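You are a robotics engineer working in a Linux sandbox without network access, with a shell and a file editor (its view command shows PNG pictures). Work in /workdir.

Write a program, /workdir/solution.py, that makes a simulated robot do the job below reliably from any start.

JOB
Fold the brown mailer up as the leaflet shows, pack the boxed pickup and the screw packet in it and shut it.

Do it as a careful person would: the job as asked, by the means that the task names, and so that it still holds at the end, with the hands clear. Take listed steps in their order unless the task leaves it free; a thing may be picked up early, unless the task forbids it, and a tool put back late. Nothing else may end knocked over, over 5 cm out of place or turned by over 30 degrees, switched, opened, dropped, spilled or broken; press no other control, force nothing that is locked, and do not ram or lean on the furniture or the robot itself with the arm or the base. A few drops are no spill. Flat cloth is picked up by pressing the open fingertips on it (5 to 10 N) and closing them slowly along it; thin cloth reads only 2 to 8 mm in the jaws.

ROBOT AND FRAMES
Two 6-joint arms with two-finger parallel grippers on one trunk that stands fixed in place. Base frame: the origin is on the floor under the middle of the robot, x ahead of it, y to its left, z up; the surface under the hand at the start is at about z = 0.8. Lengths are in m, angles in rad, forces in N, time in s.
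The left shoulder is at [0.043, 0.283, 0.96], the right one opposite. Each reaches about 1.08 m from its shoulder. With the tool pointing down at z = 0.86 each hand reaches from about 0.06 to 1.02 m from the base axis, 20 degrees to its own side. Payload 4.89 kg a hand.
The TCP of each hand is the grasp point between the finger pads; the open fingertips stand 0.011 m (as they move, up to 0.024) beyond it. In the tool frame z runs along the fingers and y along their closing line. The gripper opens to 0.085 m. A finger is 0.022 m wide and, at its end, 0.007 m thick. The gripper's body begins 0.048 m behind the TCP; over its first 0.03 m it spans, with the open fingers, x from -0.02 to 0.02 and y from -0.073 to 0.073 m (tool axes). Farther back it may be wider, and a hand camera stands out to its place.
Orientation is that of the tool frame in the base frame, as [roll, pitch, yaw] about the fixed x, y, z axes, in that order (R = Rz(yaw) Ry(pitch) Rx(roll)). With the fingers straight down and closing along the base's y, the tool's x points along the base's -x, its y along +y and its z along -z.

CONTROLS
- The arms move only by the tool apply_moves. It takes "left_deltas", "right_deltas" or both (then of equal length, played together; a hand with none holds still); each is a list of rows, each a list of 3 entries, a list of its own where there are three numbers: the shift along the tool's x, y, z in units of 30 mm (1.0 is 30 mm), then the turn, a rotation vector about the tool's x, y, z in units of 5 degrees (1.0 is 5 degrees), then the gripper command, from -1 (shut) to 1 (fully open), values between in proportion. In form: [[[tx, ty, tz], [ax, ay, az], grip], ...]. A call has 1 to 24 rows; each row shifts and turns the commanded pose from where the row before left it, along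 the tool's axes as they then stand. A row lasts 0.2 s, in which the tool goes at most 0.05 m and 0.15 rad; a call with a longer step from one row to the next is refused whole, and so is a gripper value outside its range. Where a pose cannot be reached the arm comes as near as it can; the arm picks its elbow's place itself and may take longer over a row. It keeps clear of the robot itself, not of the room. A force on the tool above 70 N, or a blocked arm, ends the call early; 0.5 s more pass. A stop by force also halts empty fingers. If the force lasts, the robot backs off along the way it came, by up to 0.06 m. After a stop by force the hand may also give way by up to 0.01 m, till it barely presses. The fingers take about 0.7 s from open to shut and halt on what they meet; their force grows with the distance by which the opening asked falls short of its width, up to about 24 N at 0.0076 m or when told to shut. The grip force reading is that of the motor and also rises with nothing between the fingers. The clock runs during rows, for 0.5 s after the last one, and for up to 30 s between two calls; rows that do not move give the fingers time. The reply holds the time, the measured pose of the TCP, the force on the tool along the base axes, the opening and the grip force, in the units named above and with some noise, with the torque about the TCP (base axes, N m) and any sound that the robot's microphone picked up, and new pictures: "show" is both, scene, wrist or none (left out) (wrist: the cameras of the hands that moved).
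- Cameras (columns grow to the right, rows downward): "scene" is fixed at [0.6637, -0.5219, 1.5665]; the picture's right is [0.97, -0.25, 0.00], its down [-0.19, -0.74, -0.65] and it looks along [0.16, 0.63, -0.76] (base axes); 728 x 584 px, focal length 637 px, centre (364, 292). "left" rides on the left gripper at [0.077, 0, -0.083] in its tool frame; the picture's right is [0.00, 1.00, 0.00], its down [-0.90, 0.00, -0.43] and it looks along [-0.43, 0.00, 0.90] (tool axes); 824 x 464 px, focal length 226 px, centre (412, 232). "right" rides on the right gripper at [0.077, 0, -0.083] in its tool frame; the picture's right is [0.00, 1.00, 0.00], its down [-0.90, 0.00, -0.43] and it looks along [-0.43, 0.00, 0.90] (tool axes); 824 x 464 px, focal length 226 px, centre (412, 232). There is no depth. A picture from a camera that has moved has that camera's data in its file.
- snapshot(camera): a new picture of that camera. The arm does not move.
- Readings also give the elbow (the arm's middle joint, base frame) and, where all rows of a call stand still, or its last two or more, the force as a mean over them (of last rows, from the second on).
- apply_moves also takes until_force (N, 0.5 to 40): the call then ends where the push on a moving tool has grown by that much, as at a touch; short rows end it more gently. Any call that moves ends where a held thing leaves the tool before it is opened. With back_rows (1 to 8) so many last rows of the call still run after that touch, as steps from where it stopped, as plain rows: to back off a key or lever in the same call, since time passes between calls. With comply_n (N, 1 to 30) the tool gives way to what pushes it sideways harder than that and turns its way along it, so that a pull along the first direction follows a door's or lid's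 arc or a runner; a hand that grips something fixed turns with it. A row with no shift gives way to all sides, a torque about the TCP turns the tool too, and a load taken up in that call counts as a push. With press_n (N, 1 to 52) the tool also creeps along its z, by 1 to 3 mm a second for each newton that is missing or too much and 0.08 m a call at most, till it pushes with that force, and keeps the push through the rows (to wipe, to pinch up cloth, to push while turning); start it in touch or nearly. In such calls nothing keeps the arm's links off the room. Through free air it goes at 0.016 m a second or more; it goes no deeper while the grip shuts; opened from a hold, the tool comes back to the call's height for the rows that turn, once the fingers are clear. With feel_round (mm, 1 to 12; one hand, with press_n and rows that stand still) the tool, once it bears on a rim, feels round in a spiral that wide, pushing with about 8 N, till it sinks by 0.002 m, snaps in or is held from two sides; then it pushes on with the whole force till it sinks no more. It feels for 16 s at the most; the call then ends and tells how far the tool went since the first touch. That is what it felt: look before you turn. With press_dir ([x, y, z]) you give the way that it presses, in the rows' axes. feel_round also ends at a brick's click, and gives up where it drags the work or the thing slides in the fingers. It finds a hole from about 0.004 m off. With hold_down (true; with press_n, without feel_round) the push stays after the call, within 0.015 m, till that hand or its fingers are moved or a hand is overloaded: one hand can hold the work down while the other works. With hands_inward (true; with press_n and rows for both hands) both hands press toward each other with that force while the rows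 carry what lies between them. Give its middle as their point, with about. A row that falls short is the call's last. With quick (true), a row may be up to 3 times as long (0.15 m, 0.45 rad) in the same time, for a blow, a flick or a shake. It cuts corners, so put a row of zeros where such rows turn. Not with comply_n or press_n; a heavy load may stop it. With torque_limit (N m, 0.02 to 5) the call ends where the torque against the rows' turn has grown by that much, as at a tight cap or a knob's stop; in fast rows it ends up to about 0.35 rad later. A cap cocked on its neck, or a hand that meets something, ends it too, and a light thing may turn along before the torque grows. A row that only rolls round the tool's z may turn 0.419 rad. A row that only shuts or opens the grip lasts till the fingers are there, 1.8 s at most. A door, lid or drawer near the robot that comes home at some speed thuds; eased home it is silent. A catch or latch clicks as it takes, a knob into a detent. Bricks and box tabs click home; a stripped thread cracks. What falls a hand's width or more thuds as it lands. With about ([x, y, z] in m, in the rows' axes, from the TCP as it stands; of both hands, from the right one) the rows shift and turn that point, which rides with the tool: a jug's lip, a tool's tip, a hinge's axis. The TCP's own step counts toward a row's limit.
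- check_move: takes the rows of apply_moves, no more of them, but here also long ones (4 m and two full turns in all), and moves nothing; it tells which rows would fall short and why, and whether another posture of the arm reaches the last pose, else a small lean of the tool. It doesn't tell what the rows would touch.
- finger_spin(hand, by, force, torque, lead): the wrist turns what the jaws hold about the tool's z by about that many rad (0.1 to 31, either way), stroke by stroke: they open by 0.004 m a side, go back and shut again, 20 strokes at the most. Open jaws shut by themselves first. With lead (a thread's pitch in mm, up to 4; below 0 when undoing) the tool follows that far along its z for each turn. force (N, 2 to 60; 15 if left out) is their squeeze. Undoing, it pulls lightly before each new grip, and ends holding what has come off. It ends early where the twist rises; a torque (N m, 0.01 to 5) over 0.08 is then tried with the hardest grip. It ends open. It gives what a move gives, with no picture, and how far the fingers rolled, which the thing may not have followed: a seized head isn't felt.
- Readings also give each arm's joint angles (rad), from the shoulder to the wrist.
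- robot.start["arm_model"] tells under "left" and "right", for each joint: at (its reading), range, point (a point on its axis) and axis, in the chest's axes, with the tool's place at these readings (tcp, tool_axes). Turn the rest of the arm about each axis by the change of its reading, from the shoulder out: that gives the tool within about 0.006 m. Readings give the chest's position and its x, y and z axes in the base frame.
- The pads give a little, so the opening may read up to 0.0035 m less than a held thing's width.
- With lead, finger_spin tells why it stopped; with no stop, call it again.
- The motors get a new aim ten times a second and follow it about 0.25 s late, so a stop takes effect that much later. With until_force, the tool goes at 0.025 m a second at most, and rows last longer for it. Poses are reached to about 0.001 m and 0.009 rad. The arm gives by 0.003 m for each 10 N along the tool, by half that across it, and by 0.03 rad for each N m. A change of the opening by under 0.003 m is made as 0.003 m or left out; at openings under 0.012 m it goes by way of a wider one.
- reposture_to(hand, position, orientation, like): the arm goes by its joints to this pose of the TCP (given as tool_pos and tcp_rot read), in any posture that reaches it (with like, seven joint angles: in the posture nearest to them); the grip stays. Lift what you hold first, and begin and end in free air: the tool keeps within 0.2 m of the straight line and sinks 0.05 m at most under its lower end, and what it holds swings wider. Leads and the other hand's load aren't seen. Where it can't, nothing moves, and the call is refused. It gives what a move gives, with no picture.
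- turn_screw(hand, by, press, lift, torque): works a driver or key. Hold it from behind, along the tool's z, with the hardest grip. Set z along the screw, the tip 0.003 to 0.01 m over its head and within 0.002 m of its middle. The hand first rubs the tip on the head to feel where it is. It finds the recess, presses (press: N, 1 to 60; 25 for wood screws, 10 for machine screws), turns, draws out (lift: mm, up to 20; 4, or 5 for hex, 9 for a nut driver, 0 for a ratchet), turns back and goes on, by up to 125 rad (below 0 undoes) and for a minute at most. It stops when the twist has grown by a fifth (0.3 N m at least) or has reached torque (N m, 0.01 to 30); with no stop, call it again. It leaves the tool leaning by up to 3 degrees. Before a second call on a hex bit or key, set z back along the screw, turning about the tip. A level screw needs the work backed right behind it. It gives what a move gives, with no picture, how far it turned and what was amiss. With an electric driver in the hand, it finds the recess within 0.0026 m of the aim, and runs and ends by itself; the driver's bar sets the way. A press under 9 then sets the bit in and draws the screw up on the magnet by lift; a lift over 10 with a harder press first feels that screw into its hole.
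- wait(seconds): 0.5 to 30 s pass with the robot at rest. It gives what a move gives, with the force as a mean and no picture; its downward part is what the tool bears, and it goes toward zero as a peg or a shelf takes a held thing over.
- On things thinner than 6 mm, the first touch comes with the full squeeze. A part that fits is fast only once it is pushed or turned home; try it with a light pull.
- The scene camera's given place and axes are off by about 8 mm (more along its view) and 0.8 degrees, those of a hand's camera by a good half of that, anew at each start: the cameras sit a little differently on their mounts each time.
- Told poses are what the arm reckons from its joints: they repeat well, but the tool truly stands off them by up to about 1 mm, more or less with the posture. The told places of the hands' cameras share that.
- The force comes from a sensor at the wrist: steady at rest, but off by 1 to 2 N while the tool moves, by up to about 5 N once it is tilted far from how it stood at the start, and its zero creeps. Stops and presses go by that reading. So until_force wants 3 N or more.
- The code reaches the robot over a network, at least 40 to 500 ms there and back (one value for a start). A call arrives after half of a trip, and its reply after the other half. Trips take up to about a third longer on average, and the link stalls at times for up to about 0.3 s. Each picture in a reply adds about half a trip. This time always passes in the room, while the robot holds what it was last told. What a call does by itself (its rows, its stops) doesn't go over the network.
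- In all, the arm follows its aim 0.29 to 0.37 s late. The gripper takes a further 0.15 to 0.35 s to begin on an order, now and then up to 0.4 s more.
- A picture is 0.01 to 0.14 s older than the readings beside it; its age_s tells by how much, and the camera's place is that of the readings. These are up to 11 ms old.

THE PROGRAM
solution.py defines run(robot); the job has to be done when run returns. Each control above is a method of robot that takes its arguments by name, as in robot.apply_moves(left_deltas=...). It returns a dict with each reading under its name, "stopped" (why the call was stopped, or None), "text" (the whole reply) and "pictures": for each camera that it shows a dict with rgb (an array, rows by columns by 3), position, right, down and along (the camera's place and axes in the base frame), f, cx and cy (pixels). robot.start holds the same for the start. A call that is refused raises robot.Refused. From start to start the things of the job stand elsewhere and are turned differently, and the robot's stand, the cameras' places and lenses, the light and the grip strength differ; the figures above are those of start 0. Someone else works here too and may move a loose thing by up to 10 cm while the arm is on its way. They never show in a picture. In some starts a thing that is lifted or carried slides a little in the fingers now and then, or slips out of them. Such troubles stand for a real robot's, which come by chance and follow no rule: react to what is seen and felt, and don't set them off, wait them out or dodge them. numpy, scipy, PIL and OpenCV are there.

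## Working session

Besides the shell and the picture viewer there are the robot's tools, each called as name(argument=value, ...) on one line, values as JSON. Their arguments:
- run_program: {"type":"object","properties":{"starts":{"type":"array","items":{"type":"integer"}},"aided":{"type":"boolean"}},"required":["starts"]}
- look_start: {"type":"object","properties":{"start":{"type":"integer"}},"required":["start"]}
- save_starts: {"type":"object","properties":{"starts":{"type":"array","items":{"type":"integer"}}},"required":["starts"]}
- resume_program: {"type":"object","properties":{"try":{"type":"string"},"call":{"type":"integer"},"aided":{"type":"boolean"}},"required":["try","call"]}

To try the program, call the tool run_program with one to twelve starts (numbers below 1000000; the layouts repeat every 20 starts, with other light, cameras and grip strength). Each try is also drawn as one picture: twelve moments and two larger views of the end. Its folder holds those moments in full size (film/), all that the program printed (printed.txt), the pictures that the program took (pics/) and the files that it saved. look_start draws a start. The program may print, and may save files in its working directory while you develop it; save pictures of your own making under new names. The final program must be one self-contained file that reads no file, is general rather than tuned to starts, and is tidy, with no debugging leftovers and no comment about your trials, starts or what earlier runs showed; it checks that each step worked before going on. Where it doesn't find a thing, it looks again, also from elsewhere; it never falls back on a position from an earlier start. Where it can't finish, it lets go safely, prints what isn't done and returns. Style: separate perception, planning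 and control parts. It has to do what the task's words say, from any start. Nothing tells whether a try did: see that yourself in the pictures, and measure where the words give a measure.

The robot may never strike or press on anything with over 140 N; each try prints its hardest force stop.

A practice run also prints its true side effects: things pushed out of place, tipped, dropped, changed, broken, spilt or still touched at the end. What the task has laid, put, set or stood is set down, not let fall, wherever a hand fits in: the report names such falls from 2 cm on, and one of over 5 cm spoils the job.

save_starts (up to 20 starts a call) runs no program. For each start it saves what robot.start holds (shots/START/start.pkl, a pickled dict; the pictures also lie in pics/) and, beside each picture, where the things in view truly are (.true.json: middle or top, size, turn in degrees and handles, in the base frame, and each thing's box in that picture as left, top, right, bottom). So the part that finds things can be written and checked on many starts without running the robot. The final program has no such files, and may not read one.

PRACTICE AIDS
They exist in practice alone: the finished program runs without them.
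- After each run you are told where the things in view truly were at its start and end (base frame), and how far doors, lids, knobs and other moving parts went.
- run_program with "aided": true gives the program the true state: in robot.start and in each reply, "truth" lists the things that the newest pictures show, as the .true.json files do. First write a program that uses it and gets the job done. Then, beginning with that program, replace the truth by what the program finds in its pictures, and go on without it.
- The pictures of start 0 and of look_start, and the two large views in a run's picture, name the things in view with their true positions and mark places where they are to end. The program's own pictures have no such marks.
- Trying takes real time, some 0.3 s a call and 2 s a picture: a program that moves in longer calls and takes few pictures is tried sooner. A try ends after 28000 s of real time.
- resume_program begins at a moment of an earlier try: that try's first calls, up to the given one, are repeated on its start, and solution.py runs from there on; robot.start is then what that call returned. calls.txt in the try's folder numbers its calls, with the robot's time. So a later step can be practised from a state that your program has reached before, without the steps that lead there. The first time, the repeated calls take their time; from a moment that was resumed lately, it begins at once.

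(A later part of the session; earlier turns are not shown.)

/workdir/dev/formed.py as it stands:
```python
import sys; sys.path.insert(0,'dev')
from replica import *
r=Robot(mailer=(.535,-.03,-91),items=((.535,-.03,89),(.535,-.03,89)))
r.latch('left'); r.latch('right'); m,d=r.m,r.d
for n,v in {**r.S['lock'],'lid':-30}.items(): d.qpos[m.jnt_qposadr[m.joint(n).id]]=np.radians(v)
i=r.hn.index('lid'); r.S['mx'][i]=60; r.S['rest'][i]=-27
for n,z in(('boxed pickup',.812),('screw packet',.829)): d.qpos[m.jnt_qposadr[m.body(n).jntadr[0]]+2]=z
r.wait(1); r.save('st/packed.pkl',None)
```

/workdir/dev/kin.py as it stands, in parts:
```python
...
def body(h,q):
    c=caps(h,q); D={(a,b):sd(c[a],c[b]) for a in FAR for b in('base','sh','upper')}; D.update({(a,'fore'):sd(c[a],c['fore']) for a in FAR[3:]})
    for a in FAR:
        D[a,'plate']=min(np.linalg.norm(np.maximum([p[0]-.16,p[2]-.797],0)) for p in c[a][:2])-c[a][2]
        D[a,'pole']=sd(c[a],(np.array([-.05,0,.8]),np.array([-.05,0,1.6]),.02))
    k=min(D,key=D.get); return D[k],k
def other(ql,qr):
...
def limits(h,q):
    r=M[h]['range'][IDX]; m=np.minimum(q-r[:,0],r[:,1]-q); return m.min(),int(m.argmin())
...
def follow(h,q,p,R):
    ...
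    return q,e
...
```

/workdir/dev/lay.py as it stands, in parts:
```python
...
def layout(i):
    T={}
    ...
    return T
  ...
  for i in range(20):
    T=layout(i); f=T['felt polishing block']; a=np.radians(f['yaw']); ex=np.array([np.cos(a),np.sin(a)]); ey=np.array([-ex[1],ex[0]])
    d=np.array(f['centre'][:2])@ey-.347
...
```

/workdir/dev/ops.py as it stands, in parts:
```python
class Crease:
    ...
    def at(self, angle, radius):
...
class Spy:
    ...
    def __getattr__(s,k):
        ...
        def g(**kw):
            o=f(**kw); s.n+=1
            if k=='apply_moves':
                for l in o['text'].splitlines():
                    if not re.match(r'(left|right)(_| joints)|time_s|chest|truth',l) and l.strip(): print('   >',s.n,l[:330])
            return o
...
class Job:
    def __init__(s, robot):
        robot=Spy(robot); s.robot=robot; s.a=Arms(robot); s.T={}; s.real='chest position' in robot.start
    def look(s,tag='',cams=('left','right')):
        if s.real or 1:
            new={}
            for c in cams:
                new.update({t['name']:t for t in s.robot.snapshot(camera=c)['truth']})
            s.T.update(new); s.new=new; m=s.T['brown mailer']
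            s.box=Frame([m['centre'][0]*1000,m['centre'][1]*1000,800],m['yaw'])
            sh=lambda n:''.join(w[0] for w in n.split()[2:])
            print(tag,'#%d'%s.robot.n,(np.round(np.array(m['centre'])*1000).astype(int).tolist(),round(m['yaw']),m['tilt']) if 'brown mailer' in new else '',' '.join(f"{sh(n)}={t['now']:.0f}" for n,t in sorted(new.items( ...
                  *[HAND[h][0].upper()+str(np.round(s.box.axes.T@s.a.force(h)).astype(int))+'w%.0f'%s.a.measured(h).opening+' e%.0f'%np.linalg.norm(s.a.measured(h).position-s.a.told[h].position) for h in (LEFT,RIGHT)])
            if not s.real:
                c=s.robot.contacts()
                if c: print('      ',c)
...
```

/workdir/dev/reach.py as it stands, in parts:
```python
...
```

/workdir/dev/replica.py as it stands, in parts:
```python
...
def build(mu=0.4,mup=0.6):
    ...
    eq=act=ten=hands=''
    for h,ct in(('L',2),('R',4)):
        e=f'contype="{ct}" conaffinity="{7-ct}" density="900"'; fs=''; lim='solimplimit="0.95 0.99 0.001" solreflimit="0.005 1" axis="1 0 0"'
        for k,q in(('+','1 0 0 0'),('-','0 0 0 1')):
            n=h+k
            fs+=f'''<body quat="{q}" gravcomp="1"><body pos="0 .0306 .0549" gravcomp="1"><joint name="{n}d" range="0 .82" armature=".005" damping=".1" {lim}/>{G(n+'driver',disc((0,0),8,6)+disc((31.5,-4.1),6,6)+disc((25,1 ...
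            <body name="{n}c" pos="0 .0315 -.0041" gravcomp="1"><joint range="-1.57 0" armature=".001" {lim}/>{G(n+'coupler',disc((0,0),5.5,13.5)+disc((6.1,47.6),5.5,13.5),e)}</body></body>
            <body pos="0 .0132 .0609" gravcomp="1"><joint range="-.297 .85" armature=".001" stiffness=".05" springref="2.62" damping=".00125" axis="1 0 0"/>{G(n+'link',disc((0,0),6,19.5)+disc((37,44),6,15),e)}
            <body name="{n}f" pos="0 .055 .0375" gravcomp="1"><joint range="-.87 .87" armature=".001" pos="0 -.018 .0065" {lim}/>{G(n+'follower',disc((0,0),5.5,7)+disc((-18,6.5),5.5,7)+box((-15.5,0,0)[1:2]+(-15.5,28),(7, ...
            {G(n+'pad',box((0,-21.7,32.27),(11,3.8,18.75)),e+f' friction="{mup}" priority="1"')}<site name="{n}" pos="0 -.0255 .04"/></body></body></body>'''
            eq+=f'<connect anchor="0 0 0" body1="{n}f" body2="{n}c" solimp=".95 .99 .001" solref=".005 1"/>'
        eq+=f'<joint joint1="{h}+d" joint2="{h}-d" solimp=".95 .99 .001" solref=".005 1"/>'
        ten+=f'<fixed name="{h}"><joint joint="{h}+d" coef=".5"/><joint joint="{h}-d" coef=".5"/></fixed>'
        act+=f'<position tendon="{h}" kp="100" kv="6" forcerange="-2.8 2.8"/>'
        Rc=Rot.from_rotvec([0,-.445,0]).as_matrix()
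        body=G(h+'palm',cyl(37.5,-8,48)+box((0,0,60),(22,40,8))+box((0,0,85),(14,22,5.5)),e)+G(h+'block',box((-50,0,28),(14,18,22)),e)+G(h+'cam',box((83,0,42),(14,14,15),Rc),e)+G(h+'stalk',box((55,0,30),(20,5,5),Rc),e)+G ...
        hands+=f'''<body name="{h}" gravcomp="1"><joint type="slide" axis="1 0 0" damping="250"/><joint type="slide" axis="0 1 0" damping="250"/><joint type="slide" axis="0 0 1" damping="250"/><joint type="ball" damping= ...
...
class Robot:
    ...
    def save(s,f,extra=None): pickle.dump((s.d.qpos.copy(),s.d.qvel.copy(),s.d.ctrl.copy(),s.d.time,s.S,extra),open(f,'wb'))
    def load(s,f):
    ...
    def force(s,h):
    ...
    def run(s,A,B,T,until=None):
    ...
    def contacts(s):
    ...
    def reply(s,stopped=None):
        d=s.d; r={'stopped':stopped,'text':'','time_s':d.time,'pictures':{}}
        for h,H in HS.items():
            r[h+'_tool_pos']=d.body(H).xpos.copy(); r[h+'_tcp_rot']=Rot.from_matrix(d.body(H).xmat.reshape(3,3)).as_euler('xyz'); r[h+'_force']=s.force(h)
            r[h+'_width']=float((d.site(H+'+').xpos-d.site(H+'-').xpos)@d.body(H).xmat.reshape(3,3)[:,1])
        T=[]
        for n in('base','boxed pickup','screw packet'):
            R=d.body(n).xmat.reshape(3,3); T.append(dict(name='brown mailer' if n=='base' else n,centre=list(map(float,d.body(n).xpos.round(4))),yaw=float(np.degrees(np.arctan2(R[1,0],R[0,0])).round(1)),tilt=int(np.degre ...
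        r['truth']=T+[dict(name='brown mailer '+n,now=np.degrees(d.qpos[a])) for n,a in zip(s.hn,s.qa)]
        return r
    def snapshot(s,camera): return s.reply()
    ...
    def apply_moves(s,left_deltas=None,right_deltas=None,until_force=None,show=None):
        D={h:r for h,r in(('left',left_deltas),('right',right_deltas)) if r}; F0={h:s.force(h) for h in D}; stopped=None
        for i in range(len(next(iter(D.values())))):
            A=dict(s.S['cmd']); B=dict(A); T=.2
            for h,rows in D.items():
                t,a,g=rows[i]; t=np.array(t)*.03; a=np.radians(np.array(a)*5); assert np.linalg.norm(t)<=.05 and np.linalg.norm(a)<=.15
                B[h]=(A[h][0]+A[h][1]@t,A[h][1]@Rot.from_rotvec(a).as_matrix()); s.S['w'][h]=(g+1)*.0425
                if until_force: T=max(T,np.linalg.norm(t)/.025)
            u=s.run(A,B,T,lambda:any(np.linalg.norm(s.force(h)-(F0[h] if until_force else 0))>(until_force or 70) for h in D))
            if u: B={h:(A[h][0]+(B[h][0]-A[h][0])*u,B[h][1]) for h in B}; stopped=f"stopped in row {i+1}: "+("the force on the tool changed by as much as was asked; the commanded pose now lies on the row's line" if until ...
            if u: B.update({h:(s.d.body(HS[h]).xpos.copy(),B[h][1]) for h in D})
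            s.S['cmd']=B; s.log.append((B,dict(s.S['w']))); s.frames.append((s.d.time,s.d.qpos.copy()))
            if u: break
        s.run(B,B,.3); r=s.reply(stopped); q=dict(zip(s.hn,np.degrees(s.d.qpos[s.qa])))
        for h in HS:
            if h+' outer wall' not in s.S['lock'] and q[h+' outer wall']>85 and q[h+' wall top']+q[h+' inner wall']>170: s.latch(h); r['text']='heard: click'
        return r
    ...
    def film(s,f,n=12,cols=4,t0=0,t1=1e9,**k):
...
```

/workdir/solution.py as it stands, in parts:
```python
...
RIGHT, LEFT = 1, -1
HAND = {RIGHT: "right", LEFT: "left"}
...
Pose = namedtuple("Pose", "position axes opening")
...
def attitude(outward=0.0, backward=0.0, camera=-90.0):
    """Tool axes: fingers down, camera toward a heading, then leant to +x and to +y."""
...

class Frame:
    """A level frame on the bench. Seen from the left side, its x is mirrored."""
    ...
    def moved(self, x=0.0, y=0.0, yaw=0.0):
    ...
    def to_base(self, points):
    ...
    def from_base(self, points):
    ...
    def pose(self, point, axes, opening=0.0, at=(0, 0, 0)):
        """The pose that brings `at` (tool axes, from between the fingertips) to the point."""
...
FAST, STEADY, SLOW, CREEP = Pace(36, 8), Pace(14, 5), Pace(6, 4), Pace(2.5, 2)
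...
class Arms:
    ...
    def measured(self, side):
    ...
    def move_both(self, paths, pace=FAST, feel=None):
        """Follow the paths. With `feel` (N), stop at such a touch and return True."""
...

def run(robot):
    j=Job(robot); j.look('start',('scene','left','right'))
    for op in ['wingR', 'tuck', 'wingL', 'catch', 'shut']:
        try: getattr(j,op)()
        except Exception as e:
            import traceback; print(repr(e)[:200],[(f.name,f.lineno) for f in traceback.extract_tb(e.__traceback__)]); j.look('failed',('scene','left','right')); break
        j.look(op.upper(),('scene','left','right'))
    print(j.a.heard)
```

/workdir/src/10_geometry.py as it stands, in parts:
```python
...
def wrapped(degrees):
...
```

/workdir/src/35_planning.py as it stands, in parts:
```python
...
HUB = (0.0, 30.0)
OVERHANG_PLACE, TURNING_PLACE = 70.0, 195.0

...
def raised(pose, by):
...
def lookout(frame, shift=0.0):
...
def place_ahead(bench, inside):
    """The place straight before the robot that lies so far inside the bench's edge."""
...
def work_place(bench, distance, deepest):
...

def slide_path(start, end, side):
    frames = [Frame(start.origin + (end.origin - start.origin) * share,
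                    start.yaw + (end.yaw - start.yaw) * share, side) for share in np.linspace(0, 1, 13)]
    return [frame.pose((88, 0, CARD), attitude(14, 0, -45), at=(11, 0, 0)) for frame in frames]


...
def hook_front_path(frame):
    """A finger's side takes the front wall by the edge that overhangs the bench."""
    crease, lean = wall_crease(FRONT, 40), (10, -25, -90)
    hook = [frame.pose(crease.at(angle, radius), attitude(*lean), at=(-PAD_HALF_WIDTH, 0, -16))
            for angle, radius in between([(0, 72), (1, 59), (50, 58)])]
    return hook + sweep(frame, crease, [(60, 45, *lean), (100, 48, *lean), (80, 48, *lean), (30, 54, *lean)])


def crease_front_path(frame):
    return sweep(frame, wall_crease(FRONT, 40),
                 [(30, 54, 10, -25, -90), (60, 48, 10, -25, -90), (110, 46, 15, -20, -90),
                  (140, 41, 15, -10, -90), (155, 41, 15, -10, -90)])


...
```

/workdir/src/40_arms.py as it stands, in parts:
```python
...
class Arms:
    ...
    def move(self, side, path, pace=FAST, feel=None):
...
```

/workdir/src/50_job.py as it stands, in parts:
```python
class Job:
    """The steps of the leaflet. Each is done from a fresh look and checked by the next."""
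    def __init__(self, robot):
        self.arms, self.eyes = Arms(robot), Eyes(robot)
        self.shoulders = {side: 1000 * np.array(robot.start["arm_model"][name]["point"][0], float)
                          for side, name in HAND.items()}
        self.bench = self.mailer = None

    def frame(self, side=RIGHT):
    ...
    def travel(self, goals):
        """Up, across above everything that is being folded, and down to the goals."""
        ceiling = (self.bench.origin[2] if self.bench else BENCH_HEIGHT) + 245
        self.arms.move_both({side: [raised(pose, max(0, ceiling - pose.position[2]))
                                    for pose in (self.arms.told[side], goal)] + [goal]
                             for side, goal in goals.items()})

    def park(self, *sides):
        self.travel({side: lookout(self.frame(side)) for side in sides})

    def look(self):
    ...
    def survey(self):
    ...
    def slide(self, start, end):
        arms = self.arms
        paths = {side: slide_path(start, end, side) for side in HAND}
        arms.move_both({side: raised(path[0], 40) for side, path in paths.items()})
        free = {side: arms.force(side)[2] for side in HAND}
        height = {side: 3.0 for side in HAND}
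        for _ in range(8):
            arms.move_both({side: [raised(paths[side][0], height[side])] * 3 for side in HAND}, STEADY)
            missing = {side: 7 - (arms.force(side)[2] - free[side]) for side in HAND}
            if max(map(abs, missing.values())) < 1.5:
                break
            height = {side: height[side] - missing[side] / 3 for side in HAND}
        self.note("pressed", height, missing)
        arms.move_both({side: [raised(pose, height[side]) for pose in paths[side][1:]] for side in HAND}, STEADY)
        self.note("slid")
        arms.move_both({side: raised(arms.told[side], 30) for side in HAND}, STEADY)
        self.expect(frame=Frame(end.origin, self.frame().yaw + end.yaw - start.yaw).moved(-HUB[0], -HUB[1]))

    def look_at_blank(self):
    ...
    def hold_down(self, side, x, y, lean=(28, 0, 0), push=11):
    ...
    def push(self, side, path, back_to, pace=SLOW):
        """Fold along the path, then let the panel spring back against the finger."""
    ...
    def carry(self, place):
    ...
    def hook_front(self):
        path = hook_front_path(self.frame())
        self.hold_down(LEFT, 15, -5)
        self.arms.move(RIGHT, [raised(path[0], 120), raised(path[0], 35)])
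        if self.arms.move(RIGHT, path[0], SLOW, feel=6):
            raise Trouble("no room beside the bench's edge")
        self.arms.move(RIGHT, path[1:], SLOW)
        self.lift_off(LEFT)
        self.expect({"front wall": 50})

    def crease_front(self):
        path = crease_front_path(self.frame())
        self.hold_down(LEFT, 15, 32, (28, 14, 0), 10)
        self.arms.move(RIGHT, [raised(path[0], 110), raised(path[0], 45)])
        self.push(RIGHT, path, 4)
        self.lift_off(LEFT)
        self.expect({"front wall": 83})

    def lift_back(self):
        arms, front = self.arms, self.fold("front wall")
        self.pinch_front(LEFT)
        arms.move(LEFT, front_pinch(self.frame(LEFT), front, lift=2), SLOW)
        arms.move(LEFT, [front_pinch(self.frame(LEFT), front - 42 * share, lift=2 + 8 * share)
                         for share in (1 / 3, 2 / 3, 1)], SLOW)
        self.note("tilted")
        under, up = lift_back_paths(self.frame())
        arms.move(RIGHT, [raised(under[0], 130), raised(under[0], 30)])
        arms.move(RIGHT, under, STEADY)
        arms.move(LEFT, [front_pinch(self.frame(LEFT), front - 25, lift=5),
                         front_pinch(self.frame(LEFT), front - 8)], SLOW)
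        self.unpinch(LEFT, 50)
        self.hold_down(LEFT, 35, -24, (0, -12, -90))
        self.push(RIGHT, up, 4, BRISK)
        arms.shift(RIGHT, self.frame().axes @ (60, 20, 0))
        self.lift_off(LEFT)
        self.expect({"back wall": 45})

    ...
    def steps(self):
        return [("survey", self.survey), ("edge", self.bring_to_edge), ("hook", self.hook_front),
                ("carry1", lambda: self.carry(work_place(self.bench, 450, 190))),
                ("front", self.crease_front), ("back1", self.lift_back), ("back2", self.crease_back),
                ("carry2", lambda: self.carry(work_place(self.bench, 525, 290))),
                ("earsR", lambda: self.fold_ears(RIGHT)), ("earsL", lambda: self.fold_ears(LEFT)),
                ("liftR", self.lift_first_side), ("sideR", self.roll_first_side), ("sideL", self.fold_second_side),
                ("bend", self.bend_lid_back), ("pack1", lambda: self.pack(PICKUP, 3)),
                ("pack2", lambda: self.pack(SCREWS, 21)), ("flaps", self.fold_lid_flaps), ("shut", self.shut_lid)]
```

```bash
cd /workdir && python3 - <<'E'
p='src/50_job.py'; t=open(p).read()
t=t.replace('''1000 * np.array(robot.start["arm_model"][name]["point"][0], float)''','''1000 * np.array(robot.start["arm_model"][name]["point"][1], float)''')
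open(p,'w').write(t)
E
mkdir -p old && mv dev/ops.py dev/q*.sh dev/e?.py dev/lib0.py dev/formed.py geo.py old/ && cp dev/sim.py dev/reach.py dev/mk.py old/
cat > dev/aid.py <<'E'
import pickle,time
class Spy:
    def __init__(s,r): s.r=r; s.start=r.start; s.Refused=r.Refused; s.n=0; s.shots=[]; s.tag=''; s.T={}; s.real='chest position' in r.start; s.fmax=0
    def __getattr__(s,k):
        f=getattr(s.r,k)
        def g(**kw):
            o=f(**kw); s.n+=1
            if k=='apply_moves':
                s.fmax=max(s.fmax,*[np.linalg.norm(o[h+'_force']) for h in HAND.values()])
                for l in o['text'].splitlines():
                    if not re.match(r'(left|right)(_| joints)|time_s|chest|truth',l) and l.strip() and 'as much as was asked' not in l: print('   >',s.n,s.tag,l[:110])
            if k=='snapshot':
                s.new={t['name']:t for t in o.get('truth',[])}; s.T.update(s.new)
                if s.real:
                    p=dict(o['pictures'][kw['camera']]); p['rgb']=cv2.imencode('.png',p['rgb'][:,:,::-1],[16,1])[1]
                    s.shots.append(dict(n=s.n,tag=s.tag,camera=kw['camera'],picture=p,truth=s.new,poses={h:tuple(s.job.arms.measured(h)) for h in HAND},guess=s.job.mailer and (s.job.mailer.frame.origin,s.job.mailer.frame.yaw,dict(s.job.mailer.folds))))
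            return o
        return g
def short(n): return ''.join(w[0] for w in n.split())
def true_mailer(T,guess):
    m=T.get('brown mailer'); f=Frame([m['centre'][0]*1000,m['centre'][1]*1000,800],m['yaw']) if m else guess.frame
    return Mailer(f,{n:T.get('brown mailer '+n,{'now':guess.folds[n] if guess else 0})['now'] for n in FLAT})
class TruthEyes:
    def __init__(s,robot): s.r=robot
    def views(s,sides=HAND):
        s.new={}
        for h in sides: s.r.snapshot(camera=HAND[h]); s.new.update(s.r.new)
        return []
    def mailer(s,guess): s.views(); return true_mailer(s.new,guess)
    def calibrate(s,views,guess): return true_mailer(s.new,guess)
    def blank(s,views): return true_mailer(s.r.T,None)
    def bench(s,views):
        if not s.r.real: return Frame([s.r.r.edge[0]*1e3,s.r.r.edge[1]*1e3,800],s.r.r.edge[2])
        f=s.r.T['felt polishing block']; return Frame([f['centre'][0]*1e3,f['centre'][1]*1e3,800],f['yaw']).moved(y=-347)
    def item(s,item,side=None):
        if side: s.views([side])
        t=s.r.T[item.name]; return Frame([t['centre'][0]*1e3,t['centre'][1]*1e3,800],t['yaw'])
class DevJob(Job):
    verbose=(); shown={}
    def note(s,tag,*more):
        r=s.arms.robot
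        if r.tag in s.verbose or 'all' in s.verbose:
            old=r.tag; r.tag='note'; e=TruthEyes(r); s.show('    '+tag,e.mailer(s.mailer),*[HAND[h][0].upper()+str(np.round(s.frame().axes.T@s.arms.force(h)).astype(int))+'w%.0f'%s.arms.measured(h).opening for h in (LEFT,RIGHT)],re.sub(r'np.float64|(?<=\.\d)\d+','',str(more)) if more else '','' if r.real else r.r.contacts()); r.tag=old
    def show(s,tag,m,*more):
        d=s.mailer.frame.from_base(m.frame.origin); dy=wrapped(m.frame.yaw-s.mailer.frame.yaw)
        print(tag,'#%d'%s.arms.robot.n,'d(%.0f %.0f %.0f)'%(d[0],d[1],dy) if max(abs(d[0]),abs(d[1]),abs(dy))>2.5 else '',*[f'{short(n)}={a:.0f}' for n,a in m.folds.items() if abs(a-s.shown.get(n,0))>2.5],*more)
        s.shown={n:a if abs(a-s.shown.get(n,0))>2.5 else s.shown.get(n,0) for n,a in m.folds.items()}
    def state(s): return dict(bench=(s.bench.origin.tolist(),s.bench.yaw),mailer=(s.mailer.frame.origin.tolist(),s.mailer.frame.yaw,{k:float(v) for k,v in s.mailer.folds.items()}),told={h:(p.position.tolist(),p.axes.tolist(),float(p.opening)) for h,p in s.arms.told.items()},n=s.arms.robot.n,T=s.arms.robot.T)
    def restore(s,S):
        s.bench=Frame(*S['bench']); s.mailer=Mailer(Frame(*S['mailer'][:2]),S['mailer'][2]); s.shown=dict(s.mailer.folds); s.arms.robot.n=S['n']; s.arms.robot.T=S['T']
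        s.arms.told={h:Pose(np.array(p[0]),np.array(p[1]),p[2]) for h,p in S['told'].items()}
Eyes=TruthEyes
def dev_run(robot,first,last,state=None,verbose=(),after=None):
    r=Spy(robot); j=r.job=DevJob(r); j.verbose=verbose; steps=j.steps(); names=[n for n,_ in steps]; states={}
    if state: j.restore(state)
    for n,f in steps[names.index(first):names.index(last)+1]:
        r.tag=n
        try:
            f()
            if n not in('survey','edge'): j.park(LEFT,RIGHT); r.tag='after '+n; m=j.eyes.mailer(j.mailer)
            else: m=j.mailer
            j.show(n,m); j.mailer=m; states[n]=j.state()
            if after: after(n,j)
        except Exception as e:
            import traceback; print('FAILED',n,repr(e)[:200],[(f.name,f.lineno) for f in traceback.extract_tb(e.__traceback__)][1:]); j.verbose=('all',); j.note('failed'); break
    if r.real: pickle.dump(r.shots,open('shots.pkl','wb')); pickle.dump(states,open('states.pkl','wb'))
E
cat > dev/mk.py <<'E'
"""mk.py first last [try] [-v a,b]"""
import sys,glob,pickle
a=sys.argv[1:]; v=()
if '-v' in a: i=a.index('-v'); v=tuple(a[i+1].split(',')); a=a[:i]
t=''.join(open(f).read() for f in sorted(glob.glob('src/[1-5]*.py'))+['dev/aid.py']); S=None
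if len(a)>2:
    g={}; exec(t,g); names=[n for n,_ in g['Job'].steps(g['Job'].__new__(g['Job']))]; S=pickle.load(open(glob.glob(f'runs/{a[2]}*/states.pkl')[0],'rb'))[names[names.index(a[0])-1]]; print('resume call',S['n'])
open('solution.py','w').write(t+f'\ndef run(robot):\n    dev_run(robot,{a[0]!r},{a[1]!r},{S!r},{v!r})\n')
E
cat > dev/sim.py <<'E'
"""sim.py first last [verbose steps]; env EDGE=dist,yaw BLANK=x,y,yaw(bench frame) TAG"""
import sys,time,os,glob; sys.path.insert(0,'dev')
from replica import Robot
import kin
for f in sorted(glob.glob('src/[1-5]*.py'))+['dev/aid.py']: exec(compile(open(f).read(),f,'exec'))
d,yaw=eval(os.environ.get('EDGE','330,0')); B=Frame([0,0,0],yaw-90).moved(y=d); at=lambda x,y,a:(*B.to_base((x,y,0))[:2]/1e3,B.yaw+a); tag=os.environ.get('TAG','')
r=Robot(mailer=at(*eval(os.environ.get('BLANK','0,80,0'))),edge=at(0,0,0),items=(at(-200,500,70),at(230,505,-10)),stiff=float(os.environ.get('STIFF',1)),mup=float(os.environ.get('MUP',.6))); r.edge=at(0,0,0)
names=[n for n,_ in Job.steps(Job.__new__(Job))]; k=names.index(sys.argv[1]); S=None; Q=dict(kin.Q0)
if k: S,Q=r.load(f'st/{tag}{names[k-1]}.pkl')
r.start['arm_model']=kin.AM
def after(n,j):
    w=(9,); o=(9,); last={}
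    for i,(P,_) in list(enumerate(r.log))[::2]:
        for h in Q:
            if h in last and np.allclose(last[h],P[h][0]): continue
            last[h]=P[h][0]; Q[h],e=kin.follow(h,Q[h],*P[h]); c,k=kin.body(h,Q[h]); l,jn=kin.limits(h,Q[h])
            if l<.1: c,k=l/10-.01,('joint',str(jn))
            if e>.003: c,k=-.099,('reach',)
            w=min(w,(c,h[0],i,'-'.join(k)))
        c,k=kin.other(Q['left'],Q['right']); o=min(o,(c,i,k))
    if w[0]<.045: print('      BODY %.0f'%(w[0]*1e3),w[1:],len(r.log))
    if o[0]<.022: print('      HANDS %.0f'%(o[0]*1e3),o[1:],len(r.log))
    odd=[c for c in r.contacts().split('; ') if c and ('pad' not in c and 'follower' not in c or 'bench' in c)]
    if odd: print('      odd:',*odd)
    pickle.dump(r.log,open(f'st/{tag}{n}.log','wb')); r.log=[]; r.save(f'st/{tag}{n}.pkl',(j.state(),dict(Q)))
dev_run(r,sys.argv[1],sys.argv[2],S,tuple(sys.argv[3:]),after)
if 'FILM' in os.environ: r.film('view/s.jpg',**eval('dict(%s)'%os.environ['FILM']))
E
rm st/*; export OMP_NUM_THREADS=1; (time TAG=a EDGE=238,0 BLANK=0,400,150 python3 dev/sim.py survey shut edge > view/a.txt 2>&1 & TAG=b EDGE=460,14 BLANK=100,85,5 python3 dev/sim.py survey shut > view/b.txt 2>&1; wait); cut -c1-200 view/a.txt view/b.txt
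```

```text
survey #6 
    pressed #15  L[-1  0  8]w0 R[1 0 8]w0 ({1: (-0.8), -1: (-0.8)}, {1: (-0.5), -1: (-0.5)}) L+pad~back wall 8; R-pad~base 8
    slid #18 d(-99 143 0) L[ 1 -2  8]w0 R[ 2 -2  8]w0  L+pad~back wall 19; R-pad~base 21
    pressed #38  L[ 0 -1  8]w0 R[0 0 8]w0 ({1: (-0.9), -1: (-0.8)}, {1: (-0.5), -1: (-0.5)}) L+pad~lid 8; R-pad~front wall 8
    slid #41 d(-30 15 -53) L[0 3 7]w0 R[ 0 -3  8]w0  L+pad~back wall 14; L+pad~lid 12; R-pad~base 17; R-pad~front wall 12
    pressed #51  L[ 0 -1  8]w0 R[0 1 8]w0 ({1: (-0.9), -1: (-0.8)}, {1: (-0.5), -1: (-0.5)}) L+pad~lid 8; R-pad~front wall 8
    slid #54 d(-25 12 -49) L[-3  2  7]w0 R[ 3 -2  8]w0  L+pad~lid 14; R-pad~front wall 14
    pressed #64  L[1 0 8]w0 R[-1  0  8]w0 ({1: (-0.8), -1: (-0.8)}, {1: (-0.6), -1: (-0.5)}) L+pad~back wall 8; R-pad~base 8
    slid #67 d(-20 10 -43) L[-3 -1  7]w0 R[3 1 8]w0  L+pad~back wall 16; R-pad~base 21
    pressed #77  L[1 0 8]w0 R[-1  0  8]w0 ({1: (-0.8), -1: (-0.8)}, {1: (-0.6), -1: (-0.5)}) L+pad~left outer wall 8; R-pad~right outer wall 8
    slid #80 d(-11 -91 -5) L[0 2 7]w0 R[1 2 6]w0  L+pad~left outer wall 15; R-pad~right outer wall 17
edge #84 
hook #95 d(-0 3 4) fw=41
      BODY 3 ('r', 44, 'fingers-plate') 105
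      odd: L-coupler~front wall 17
carry1 #105 
      BODY -0 ('l', 44, 'joint-2') 66
FAILED front Trouble('stopped in row 18: the force on the tool passed its limit') [('crease_front', 134), ('push', 108), ('move', 40), ('move_both', 63)]
    failed #113  fw=58 L[ 0  3 45]w0 R[0 0 0]w0  L+pad~base 50; R-pad~front wall 67
survey #6 
edge #28 
hook #39 d(-0 3 4) fw=41
      odd: L-coupler~front wall 18
carry1 #49 
      BODY 42 ('l', 14, 'cam-fore') 60
FAILED front Trouble('stopped in row 18: the force on the tool passed its limit') [('crease_front', 134), ('push', 108), ('move', 40), ('move_both', 63)]
    failed #57  fw=60 L[ 0  2 44]w0 R[0 0 0]w0  L+pad~base 50; R-pad~front wall 67
real	0m19.110s
user	0m18.839s
sys	0m0.064s
```

```bash
cd /workdir && python3 - <<'E'
p='src/50_job.py'; t=open(p).read()
t=t.replace('''                ("carry1", lambda: self.carry(work_place(self.bench, 450, 190))),
                ("front", self.crease_front), (''','''                ("front", self.crease_front), ("carry1", lambda: self.carry(work_place(self.bench, 450, 190))),
                (''').replace("self.push(RIGHT, path, 4)\n        self.lift_off","self.push(RIGHT, path, 0)\n        self.lift_off").replace("self.hold_down(LEFT, 15, -5)","self.hold_down(LEFT, 15, 3, (28, 6, 0))")
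open(p,'w').write(t)
p='src/35_planning.py'; t=open(p).read()
t=t.replace("[(30, 54, 10, -25, -90), (60, 48,","[(18, 72, 10, -25, -90), (30, 54, 10, -25, -90), (60, 48,").replace("(30, 54, *lean)])","(30, 54, *lean), (18, 72, *lean)])").replace("[(0, 72), (1, 59)","[(0, 68), (1, 59)").replace("= 70.0, 195.0","= 74.0, 195.0")
open(p,'w').write(t)
E
python3 dev/mk.py survey survey; python3 - <<'E'
t=open('/workdir/solution.py').read(); t=t[:t.rindex('def run(robot)')]
t+='''
def run(robot):
    r=Spy(robot); j=r.job=DevJob(r); a=j.arms; j.survey(); j.look_at_blank(); k=0
    for lean,w,F,pace in (((14,0,0),0,7,STEADY),((0,0,-90),0,7,STEADY),((0,0,-90),0,7,SLOW),((0,0,-90),0,14,SLOW),((14,0,0),0,7,SLOW),((14,0,0),0,14,SLOW),((14,0,0),0,7,CREEP),((0,0,-90),0,4,SLOW),((0,0,-90),0,7,CREEP)):
        hub=j.frame().moved(*HUB); g=place_ahead(j.bench,[230,310][k%2]); k+=1
        P={h:[Frame(o,-90,h).pose((88,0,3),attitude(*lean),w,at=(11,0,0)) for o in(hub.origin,g.origin)] for h in HAND}
        a.move_both({h:raised(P[h][0],40) for h in HAND}); f0={h:a.force(h) for h in HAND}; H={h:2. for h in HAND}
        for _ in range(8):
            a.move_both({h:[raised(P[h][0],H[h])]*3 for h in HAND},STEADY); m={h:F-(a.force(h)-f0[h])[2] for h in HAND}
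            if max(map(abs,m.values()))<1.2: break
            H={h:H[h]-min(m[h]/3,2.5) for h in HAND}
        a.move_both({h:raised(P[h][1],H[h]) for h in HAND},pace); ff=[np.round(a.force(h)-f0[h],1) for h in HAND]
        a.move_both({h:raised(a.told[h],30) for h in HAND}); j.look_at_blank(); n=j.frame().moved(*HUB)
        print(lean,F,pace.mm,np.round(list(H.values()),1),*ff,np.round(g.origin-hub.origin)[:2],np.round(n.origin-hub.origin)[:2],round(n.yaw-hub.yaw))
'''
open('/workdir/solution.py','w').write(t)
E
```

```text
(no output)
```

run_program(starts=[1], aided=true)

```text
start 1: the program crashed; ended at 5 s after 6 calls; force stops 0; side effects: none; picture: runs/038_start1/film.png
truly, at the start (base frame, m): brown mailer middle [0.584, -0.011, 0.801], turned 2.0 degrees; boxed pickup middle [0.756, 0.212, 0.809], turned -14.0 degrees; brown mailer inside top [0.584, -0.007, 0.803], turned 2.0 degrees; screw packet middle [0.739, -0.241, 0.808], turned -107.0 degrees; brown mailer tuck flap middle [0.576, 0.21, 0.801], turned to -0.0 degrees (shut 90.0, open 0.0); brown mailer lid middle [0.579, 0.14, 0.801], turned to -0.0 degrees (shut 90.0, open 0.0); brown mailer right lid wing middle [0.677, 0.142, 0.801], turned to 0.0 degrees (shut 90.0, open 0.0); brown mailer back wall middle [0.581, 0.065, 0.801], turned to -0.0 degrees (shut 90.0, open 0.0); brown mailer left lid wing middle [0.48, 0.136, 0.801], turned to 0.0 degrees (shut 90.0, open 0.0); brown mailer right back ear middle [0.686, 0.067, 0.801], turned to 0.0 degrees (shut 90.0, open 0.0); brown mailer left back ear middle [0.476, 0.06, 0.801], turned to 0.0 degrees (shut 90.0, open 0.0); felt polishing block middle [0.577, -0.468, 0.818], turned -91.0 degrees; brown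 mailer right outer wall middle [0.702, -0.007, 0.801], turned to -0.0 degrees (shut 90.0, open 0.0); brown mailer front wall middle [0.586, -0.087, 0.801], turned to -0.0 degrees (shut 90.0, open 0.0); brown mailer left front ear middle [0.481, -0.089, 0.801], turned to -0.0 degrees (shut 90.0, open 0.0); brown mailer right wall top middle [0.734, -0.006, 0.801], turned to -0.0 degrees (shut 90.0, open 0.0)
truly, at the end (base frame, m): brown mailer middle [0.584, -0.011, 0.801], turned 2.0 degrees; boxed pickup middle [0.756, 0.212, 0.809], turned -14.0 degrees; brown mailer inside top [0.584, -0.007, 0.803], turned 2.0 degrees; screw packet middle [0.739, -0.241, 0.808], turned -107.0 degrees; brown mailer tuck flap middle [0.576, 0.21, 0.801], turned to -0.0 degrees (shut 90.0, open 0.0); brown mailer lid middle [0.579, 0.14, 0.801], turned to -0.0 degrees (shut 90.0, open 0.0); brown mailer right lid wing middle [0.677, 0.142, 0.801], turned to 0.0 degrees (shut 90.0, open 0.0); brown mailer front wall middle [0.586, -0.087, 0.801], turned to -0.0 degrees (shut 90.0, open 0.0); brown mailer left lid wing middle [0.48, 0.136, 0.801], turned to 0.0 degrees (shut 90.0, open 0.0); brown mailer back wall middle [0.581, 0.065, 0.801], turned to -0.0 degrees (shut 90.0, open 0.0); brown mailer right front ear middle [0.691, -0.082, 0.801], turned to -0.0 degrees (shut 90.0, open 0.0); brown mailer left front ear middle [0.481, -0.089, 0.801], turned to -0.0 degrees (shut 90.0, open 0.0); brown mailer right back ear middle [0.686, 0.067, 0.801], turned to 0.0 degrees (shut 90.0, open 0.0); brown mailer left back ear middle [0.476, 0.06, 0.801], turned to 0.0 degrees (shut 90.0, open 0.0); fret file middle [0.883, -0.11, 1.288], turned -91.0 degrees; brown mailer right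 outer wall middle [0.702, -0.007, 0.801], turned to -0.0 degrees (shut 90.0, open 0.0)
truly, parts that move: brown mailer tuck flap turns from 90 (shut) to 0 (open) degrees: -0 at the start, -0 to -0 on the way, -0 at the end; brown mailer lid turns from 90 (shut) to 0 (open) degrees: -0 at the start, -0 to -0 on the way, -0 at the end; brown mailer right lid wing turns from 90 (shut) to 0 (open) degrees: 0 at the start, 0 to 0 on the way, 0 at the end; brown mailer back wall turns from 90 (shut) to 0 (open) degrees: -0 at the start, -0 to -0 on the way, -0 at the end; brown mailer left lid wing turns from 90 (shut) to 0 (open) degrees: 0 at the start, 0 to 0 on the way, 0 at the end; brown mailer right back ear turns from 90 (shut) to 0 (open) degrees: 0 at the start, 0 to 0 on the way, 0 at the end; brown mailer left back ear turns from 90 (shut) to 0 (open) degrees: 0 at the start, 0 to 0 on the way, 0 at the end; brown mailer right outer wall turns from 90 (shut) to 0 (open) degrees: -0 at the start, -0 to -0 on the way, -0 at the end
Traceback (most recent call last):
  File "solution.py", line 859, in run
    r=Spy(robot); j=r.job=DevJob(r); a=j.arms; j.survey(); j.look_at_blank(); k=0
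                                               ~~~~~~~~^^
  File "solution.py", line 520, in survey
    self.bench, self.mailer = self.eyes.bench(views), self.eyes.blank(views)
                              ~~~~~~~~~~~~~~~^^^^^^^
  File "solution.py", line 823, in bench
    f=s.r.T['felt polishing block']; return Frame([f['centre'][0]*1e3,f['centre'][1]*1e3,800],f['yaw']).moved(y=-347)
      ~~~~~^^^^^^^^^^^^^^^^^^^^^^^^
KeyError: 'felt polishing block'
```

```bash
cd /workdir && sed -i "s/s.tag=''; s.T={};/s.tag=''; s.T={t['name']:t for t in r.start.get('truth',[])};/" dev/aid.py solution.py
```

```text
(no output)
```

run_program(starts=[1], aided=true)

```text
start 1: the program ran to its end; ended at 159 s after 108 calls; force stops 0; side effects: none; picture: runs/039_start1/film.png
truly, at the start (base frame, m): brown mailer middle [0.584, -0.011, 0.801], turned 2.0 degrees; boxed pickup middle [0.756, 0.212, 0.809], turned -14.0 degrees; brown mailer inside top [0.584, -0.007, 0.803], turned 2.0 degrees; screw packet middle [0.739, -0.241, 0.808], turned -107.0 degrees; brown mailer tuck flap middle [0.576, 0.21, 0.801], turned to -0.0 degrees (shut 90.0, open 0.0); brown mailer lid middle [0.579, 0.14, 0.801], turned to -0.0 degrees (shut 90.0, open 0.0); brown mailer right lid wing middle [0.677, 0.142, 0.801], turned to 0.0 degrees (shut 90.0, open 0.0); brown mailer back wall middle [0.581, 0.065, 0.801], turned to -0.0 degrees (shut 90.0, open 0.0); brown mailer left lid wing middle [0.48, 0.136, 0.801], turned to 0.0 degrees (shut 90.0, open 0.0); brown mailer right back ear middle [0.686, 0.067, 0.801], turned to 0.0 degrees (shut 90.0, open 0.0); brown mailer left back ear middle [0.476, 0.06, 0.801], turned to 0.0 degrees (shut 90.0,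 open 0.0); felt polishing block middle [0.577, -0.468, 0.818], turned -91.0 degrees; brown mailer right outer wall middle [0.702, -0.007, 0.801], turned to -0.0 degrees (shut 90.0, open 0.0); brown mailer front wall middle [0.586, -0.087, 0.801], turned to -0.0 degrees (shut 90.0, open 0.0); brown mailer left front ear middle [0.481, -0.089, 0.801], turned to -0.0 degrees (shut 90.0, open 0.0); brown mailer right wall top middle [0.734, -0.006, 0.801], turned to -0.0 degrees (shut 90.0, open 0.0)
truly, at the end (base frame, m): brown mailer middle [0.476, -0.03, 0.802], turned 1.0 degrees; boxed pickup middle [0.756, 0.212, 0.809], turned -14.0 degrees; brown mailer inside top [0.476, -0.026, 0.803], turned 1.0 degrees; screw packet middle [0.739, -0.241, 0.808], turned -107.0 degrees; brown mailer right lid wing middle [0.572, 0.121, 0.802], turned to 0.1 degrees (shut 90.0, open 0.0); brown mailer right front ear middle [0.583, -0.103, 0.802], turned to 0.0 degrees (shut 90.0, open 0.0); brown mailer tuck flap middle [0.473, 0.191, 0.802], turned to 0.1 degrees (shut 90.0, open 0.0); brown mailer lid middle [0.474, 0.12, 0.801], turned to 0.0 degrees (shut 90.0, open 0.0); brown mailer front wall middle [0.478, -0.106, 0.802], turned to 0.0 degrees (shut 90.0, open 0.0); brown mailer right back ear middle [0.58, 0.046, 0.802], turned to 0.1 degrees (shut 90.0, open 0.0); brown mailer right outer wall middle [0.594, -0.029, 0.802], turned to 0.0 degrees (shut 90.0, open 0.0); brown mailer right wall top middle [0.627, -0.028, 0.802], turned to -0.0 degrees (shut 90.0, open 0.0); brown mailer right inner wall middle [0.659, -0.028, 0.802], turned to -0.0 degrees (shut 90.0, open 0.0); brown mailer back wall middle [0.475, 0.046, 0.802], turned to -0.0 degrees (shut 90.0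, open 0.0); brown mailer left lid wing middle [0.376, 0.118, 0.802], turned to 0.1 degrees (shut 90.0, open 0.0); bench tuner switch middle [0.866, 0.241, 0.845], turned to -0.0 degrees (shut 0.0, open 50.0)
truly, parts that move: brown mailer tuck flap turns from 90 (shut) to 0 (open) degrees: -0 at the start, -0 to 0.1 on the way, 0.1 at the end; brown mailer lid turns from 90 (shut) to 0 (open) degrees: -0 at the start, -0 to -0 on the way, 0 at the end; brown mailer right lid wing turns from 90 (shut) to 0 (open) degrees: 0 at the start, 0 to 0.1 on the way, 0.1 at the end; brown mailer back wall turns from 90 (shut) to 0 (open) degrees: -0 at the start, -0 to -0 on the way, -0 at the end; brown mailer left lid wing turns from 90 (shut) to 0 (open) degrees: 0 at the start, 0 to 0.1 on the way, 0.1 at the end; brown mailer right back ear turns from 90 (shut) to 0 (open) degrees: 0 at the start, 0 to 0.1 on the way, 0.1 at the end; brown mailer left back ear turns from 90 (shut) to 0 (open) degrees: 0 at the start, 0 to 0.1 on the way, 0.1 at the end; brown mailer right outer wall turns from 90 (shut) to 0 (open) degrees: -0 at the start, -0 to -0 on the way, 0 at the end
(14, 0, 0) 7 14 [-3.3 -3.6] [2.9 0.  5.5] [3.8 1.1 7.4] [-115.  -19.] [-99. -17.] 0
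(0, 0, -90) 7 14 [-3.3 -3.1] [-3.7  0.4  6. ] [-4.5  0.6  8.5] [64. -2.] [52. -2.] 0
(0, 0, -90) 7 6 [-3.4 -2.5] [ 2.9 -1.   8.1] [3.1 1.  6.2] [-68.   0.] [-57.   0.] 0
(0, 0, -90) 14 6 [-6. -5.] [-5.7 -0.1 13.9] [-6.5  0.9 13. ] [69.  0.] [64.  0.] 0
(14, 0, 0) 7 6 [-2.9 -3. ] [ 3.2 -0.1  5.6] [3.3 1.  8.4] [-75.   0.] [-64.   0.] 0
(14, 0, 0) 14 6 [-6.5 -5.8] [-6.6 -1.4 14.8] [-6.7  1.7 14.1] [69.  0.] [63.  0.] 0
(14, 0, 0) 7 2.5 [-3.1 -2.5] [ 2.9 -0.2  8.4] [3.5 1.1 8.8] [-74.   0.] [-67.   0.] 0
(0, 0, -90) 4 6 [-1.1 -1.4] [-2.2 -0.4  3.7] [-2.6 -1.1  7.1] [73.  0.] [59.  0.] -1
(0, 0, -90) 7 2.5 [-3.1 -2.5] [ 2.4 -0.9  6.6] [2.9 1.2 6.6] [-65.   0.] [-58.   0.] 0
```

```bash
cd /workdir && python3 - <<'E'
p='src/50_job.py'; t=open(p).read()
t=t.replace("height = {side: 3.0 for side in HAND}","height = {side: -1.0 for side in HAND}").replace("{side: 7 - (","{side: 10 - (").replace("missing.values())) < 1.5","missing.values())) < 2")
open(p,'w').write(t)
p='src/35_planning.py'; t=open(p).read()
t=t.replace('''def slide_path(start, end, side):
''','''def slide_path(start, end, side):
    """The blank lags a little behind the fingertips that drag it, so they go farther."""
''').replace("np.linspace(0, 1, 13)","np.linspace(0, 1.09, 13)").replace("attitude(14, 0, -45), at=(11, 0, 0))","attitude())")
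open(p,'w').write(t)
E
export OMP_NUM_THREADS=1; (MUP=1 TAG=a EDGE=238,0 BLANK=0,400,150 python3 dev/sim.py survey shut > view/a.txt 2>&1 & MUP=1 TAG=b EDGE=460,14 BLANK=100,385,-120 python3 dev/sim.py survey shut > view/b.txt 2>&1; wait); cut -c1-200 view/a.txt view/b.txt
```

```text
survey #6 
edge #67 
hook #78  fw=46
      BODY 7 ('r', 44, 'fingers-plate') 108
front #91  fw=76 rfe=-31 lfe=-31
      BODY 28 ('r', 38, 'fingers-plate') 117
carry1 #101 
back1 #123  bw=39
      BODY 42 ('l', 34, 'w2-plate') 180
      odd: R+link~tuck flap 1
back2 #138 d(3 -10 -3) bw=70 rbe=-12 lbe=-12
carry2 #148 
earsR #167  rfe=85 rbe=84
earsL #186  lfe=84 lbe=83
liftR #203 d(-1 7 0) row=40
   > 215 sideR heard: click
sideR #223 d(3 5 4) fw=89 bw=89 rfe=90 rbe=90 row=89 rwt=81 riw=99
      HANDS 22 (102, ('knuckle', 'knuckle')) 151
   > 242 sideL heard: click
sideL #250  lfe=90 lbe=90 low=89 lwt=81 liw=99
bend #263  l=-27
pack1 #281 
      odd: L+coupler~lid 6
pack2 #299 
flaps #332 d(4 -1 0) tf=66 rlw=85 llw=84
      odd: Lpalm~left lid wing 4
shut #341  l=94 tf=85 rlw=88 llw=88
survey #6 
edge #51 
hook #62  fw=46
front #75  fw=76 rfe=-30 lfe=-30
carry1 #85 
back1 #107  bw=39
      BODY -179 ('r', 178, 'joint-2') 180
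      odd: R+link~tuck flap 1 R-link~tuck flap 0
back2 #122 d(3 -13 -4) bw=70 rbe=-14 lbe=-14
      BODY -184 ('r', 0, 'joint-2') 164
carry2 #132 
      BODY -183 ('r', 0, 'joint-2') 52
earsR #151  rfe=85 rbe=84
      BODY -247 ('r', 40, 'joint-2') 212
earsL #170  lfe=84 lbe=83
      BODY -204 ('r', 26, 'joint-2') 212
liftR #187 d(-1 7 0) row=40
      BODY -217 ('r', 58, 'joint-2') 135
   > 199 sideR heard: click
sideR #207 d(2 5 3) fw=89 bw=89 rfe=90 rbe=90 row=89 rwt=81 riw=99
      BODY -237 ('r', 24, 'joint-2') 150
      HANDS 22 (102, ('knuckle', 'knuckle')) 150
   > 226 sideL heard: click
sideL #234  lfe=90 lbe=90 low=89 lwt=81 liw=99
      BODY -215 ('r', 26, 'joint-2') 251
bend #247  l=-27
      BODY -210 ('r', 18, 'joint-2') 102
pack1 #265 
      BODY -175 ('r', 0, 'joint-2') 96
      odd: L+coupler~lid 4
pack2 #283 
      BODY -220 ('r', 48, 'joint-2') 91
flaps #316 d(4 -1 0) tf=66 rlw=85 llw=84
      BODY -209 ('r', 276, 'joint-2') 297
      odd: Lpalm~left lid wing 4
shut #325  l=94 tf=85 rlw=88 llw=88
      BODY -234 ('r', 96, 'joint-2') 120
```

```bash
cd /workdir && python3 - <<'E'
p='src/50_job.py'; t=open(p).read()
t=t.replace('''(60, 20, 0))
''','''(60, 20, 0))
        arms.move(RIGHT, lookout(self.frame()))
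''')
t=t.replace('''        self.travel({side: lookout(self.frame(side)) for side in sides})
''','''        goals = {side: lookout(self.frame(side)) for side in sides}
        self.travel({side: goal for side, goal in goals.items()
                     if np.linalg.norm(goal.position - self.arms.told[side].position) > 25})
''').replace('''        ceiling = (self''','''        if not goals:
            return
        ceiling = (self''')
open(p,'w').write(t)
E
export OMP_NUM_THREADS=1; MUP=1 TAG=b EDGE=460,14 python3 dev/sim.py back1 shut | grep -B1 -E "BODY|FAIL" & MUP=1 TAG=c EDGE=460,-14 BLANK=-130,74,0 python3 dev/sim.py survey shut | grep -B1 -E "BODY|FAIL" | sed 's/^/c /'; wait; python3 - <<'E'
import sys; sys.path.insert(0,'/workdir/dev')
from lay import *
for i in range(20):
    T=layout(i)
    if 'felt polishing block' in T:
        f=T['felt polishing block']; a=np.radians(f['yaw']); print(i,f['yaw']+90,round(1e3*(np.array(f['centre'][:2])@[-np.sin(a),np.cos(a)]-.347)),round(1e3*np.array(f['centre'][:2])@[np.cos(a),np.sin(a)]),end=' | ')
E
python3 dev/mk.py survey shut
```

```text
back1 #108  bw=39
      BODY -3 ('r', 44, 'joint-2') 185
--
shut #326  l=94 tf=85 rlw=88 llw=88
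      BODY -234 ('r', 96, 'joint-2') 120
c pack1 #224 
c       BODY -99 ('l', 10, 'reach') 103
c --
c shut #284  l=94 tf=85 rlw=88 llw=88
c       BODY -99 ('r', 16, 'reach') 120
0 8.0 353 523 | 1 -1.0 238 458 | 3 -15.0 298 257 | 4 7.0 268 575 | 8 -6.0 284 478 | 11 -9.0 310 446 | 13 -14.0 311 410 | 14 8.0 383 522 | 16 -2.0 293 537 | 17 -9.0 386 534 | 18 13.0 341 482 | 19 -12.0 373 355 | 
```

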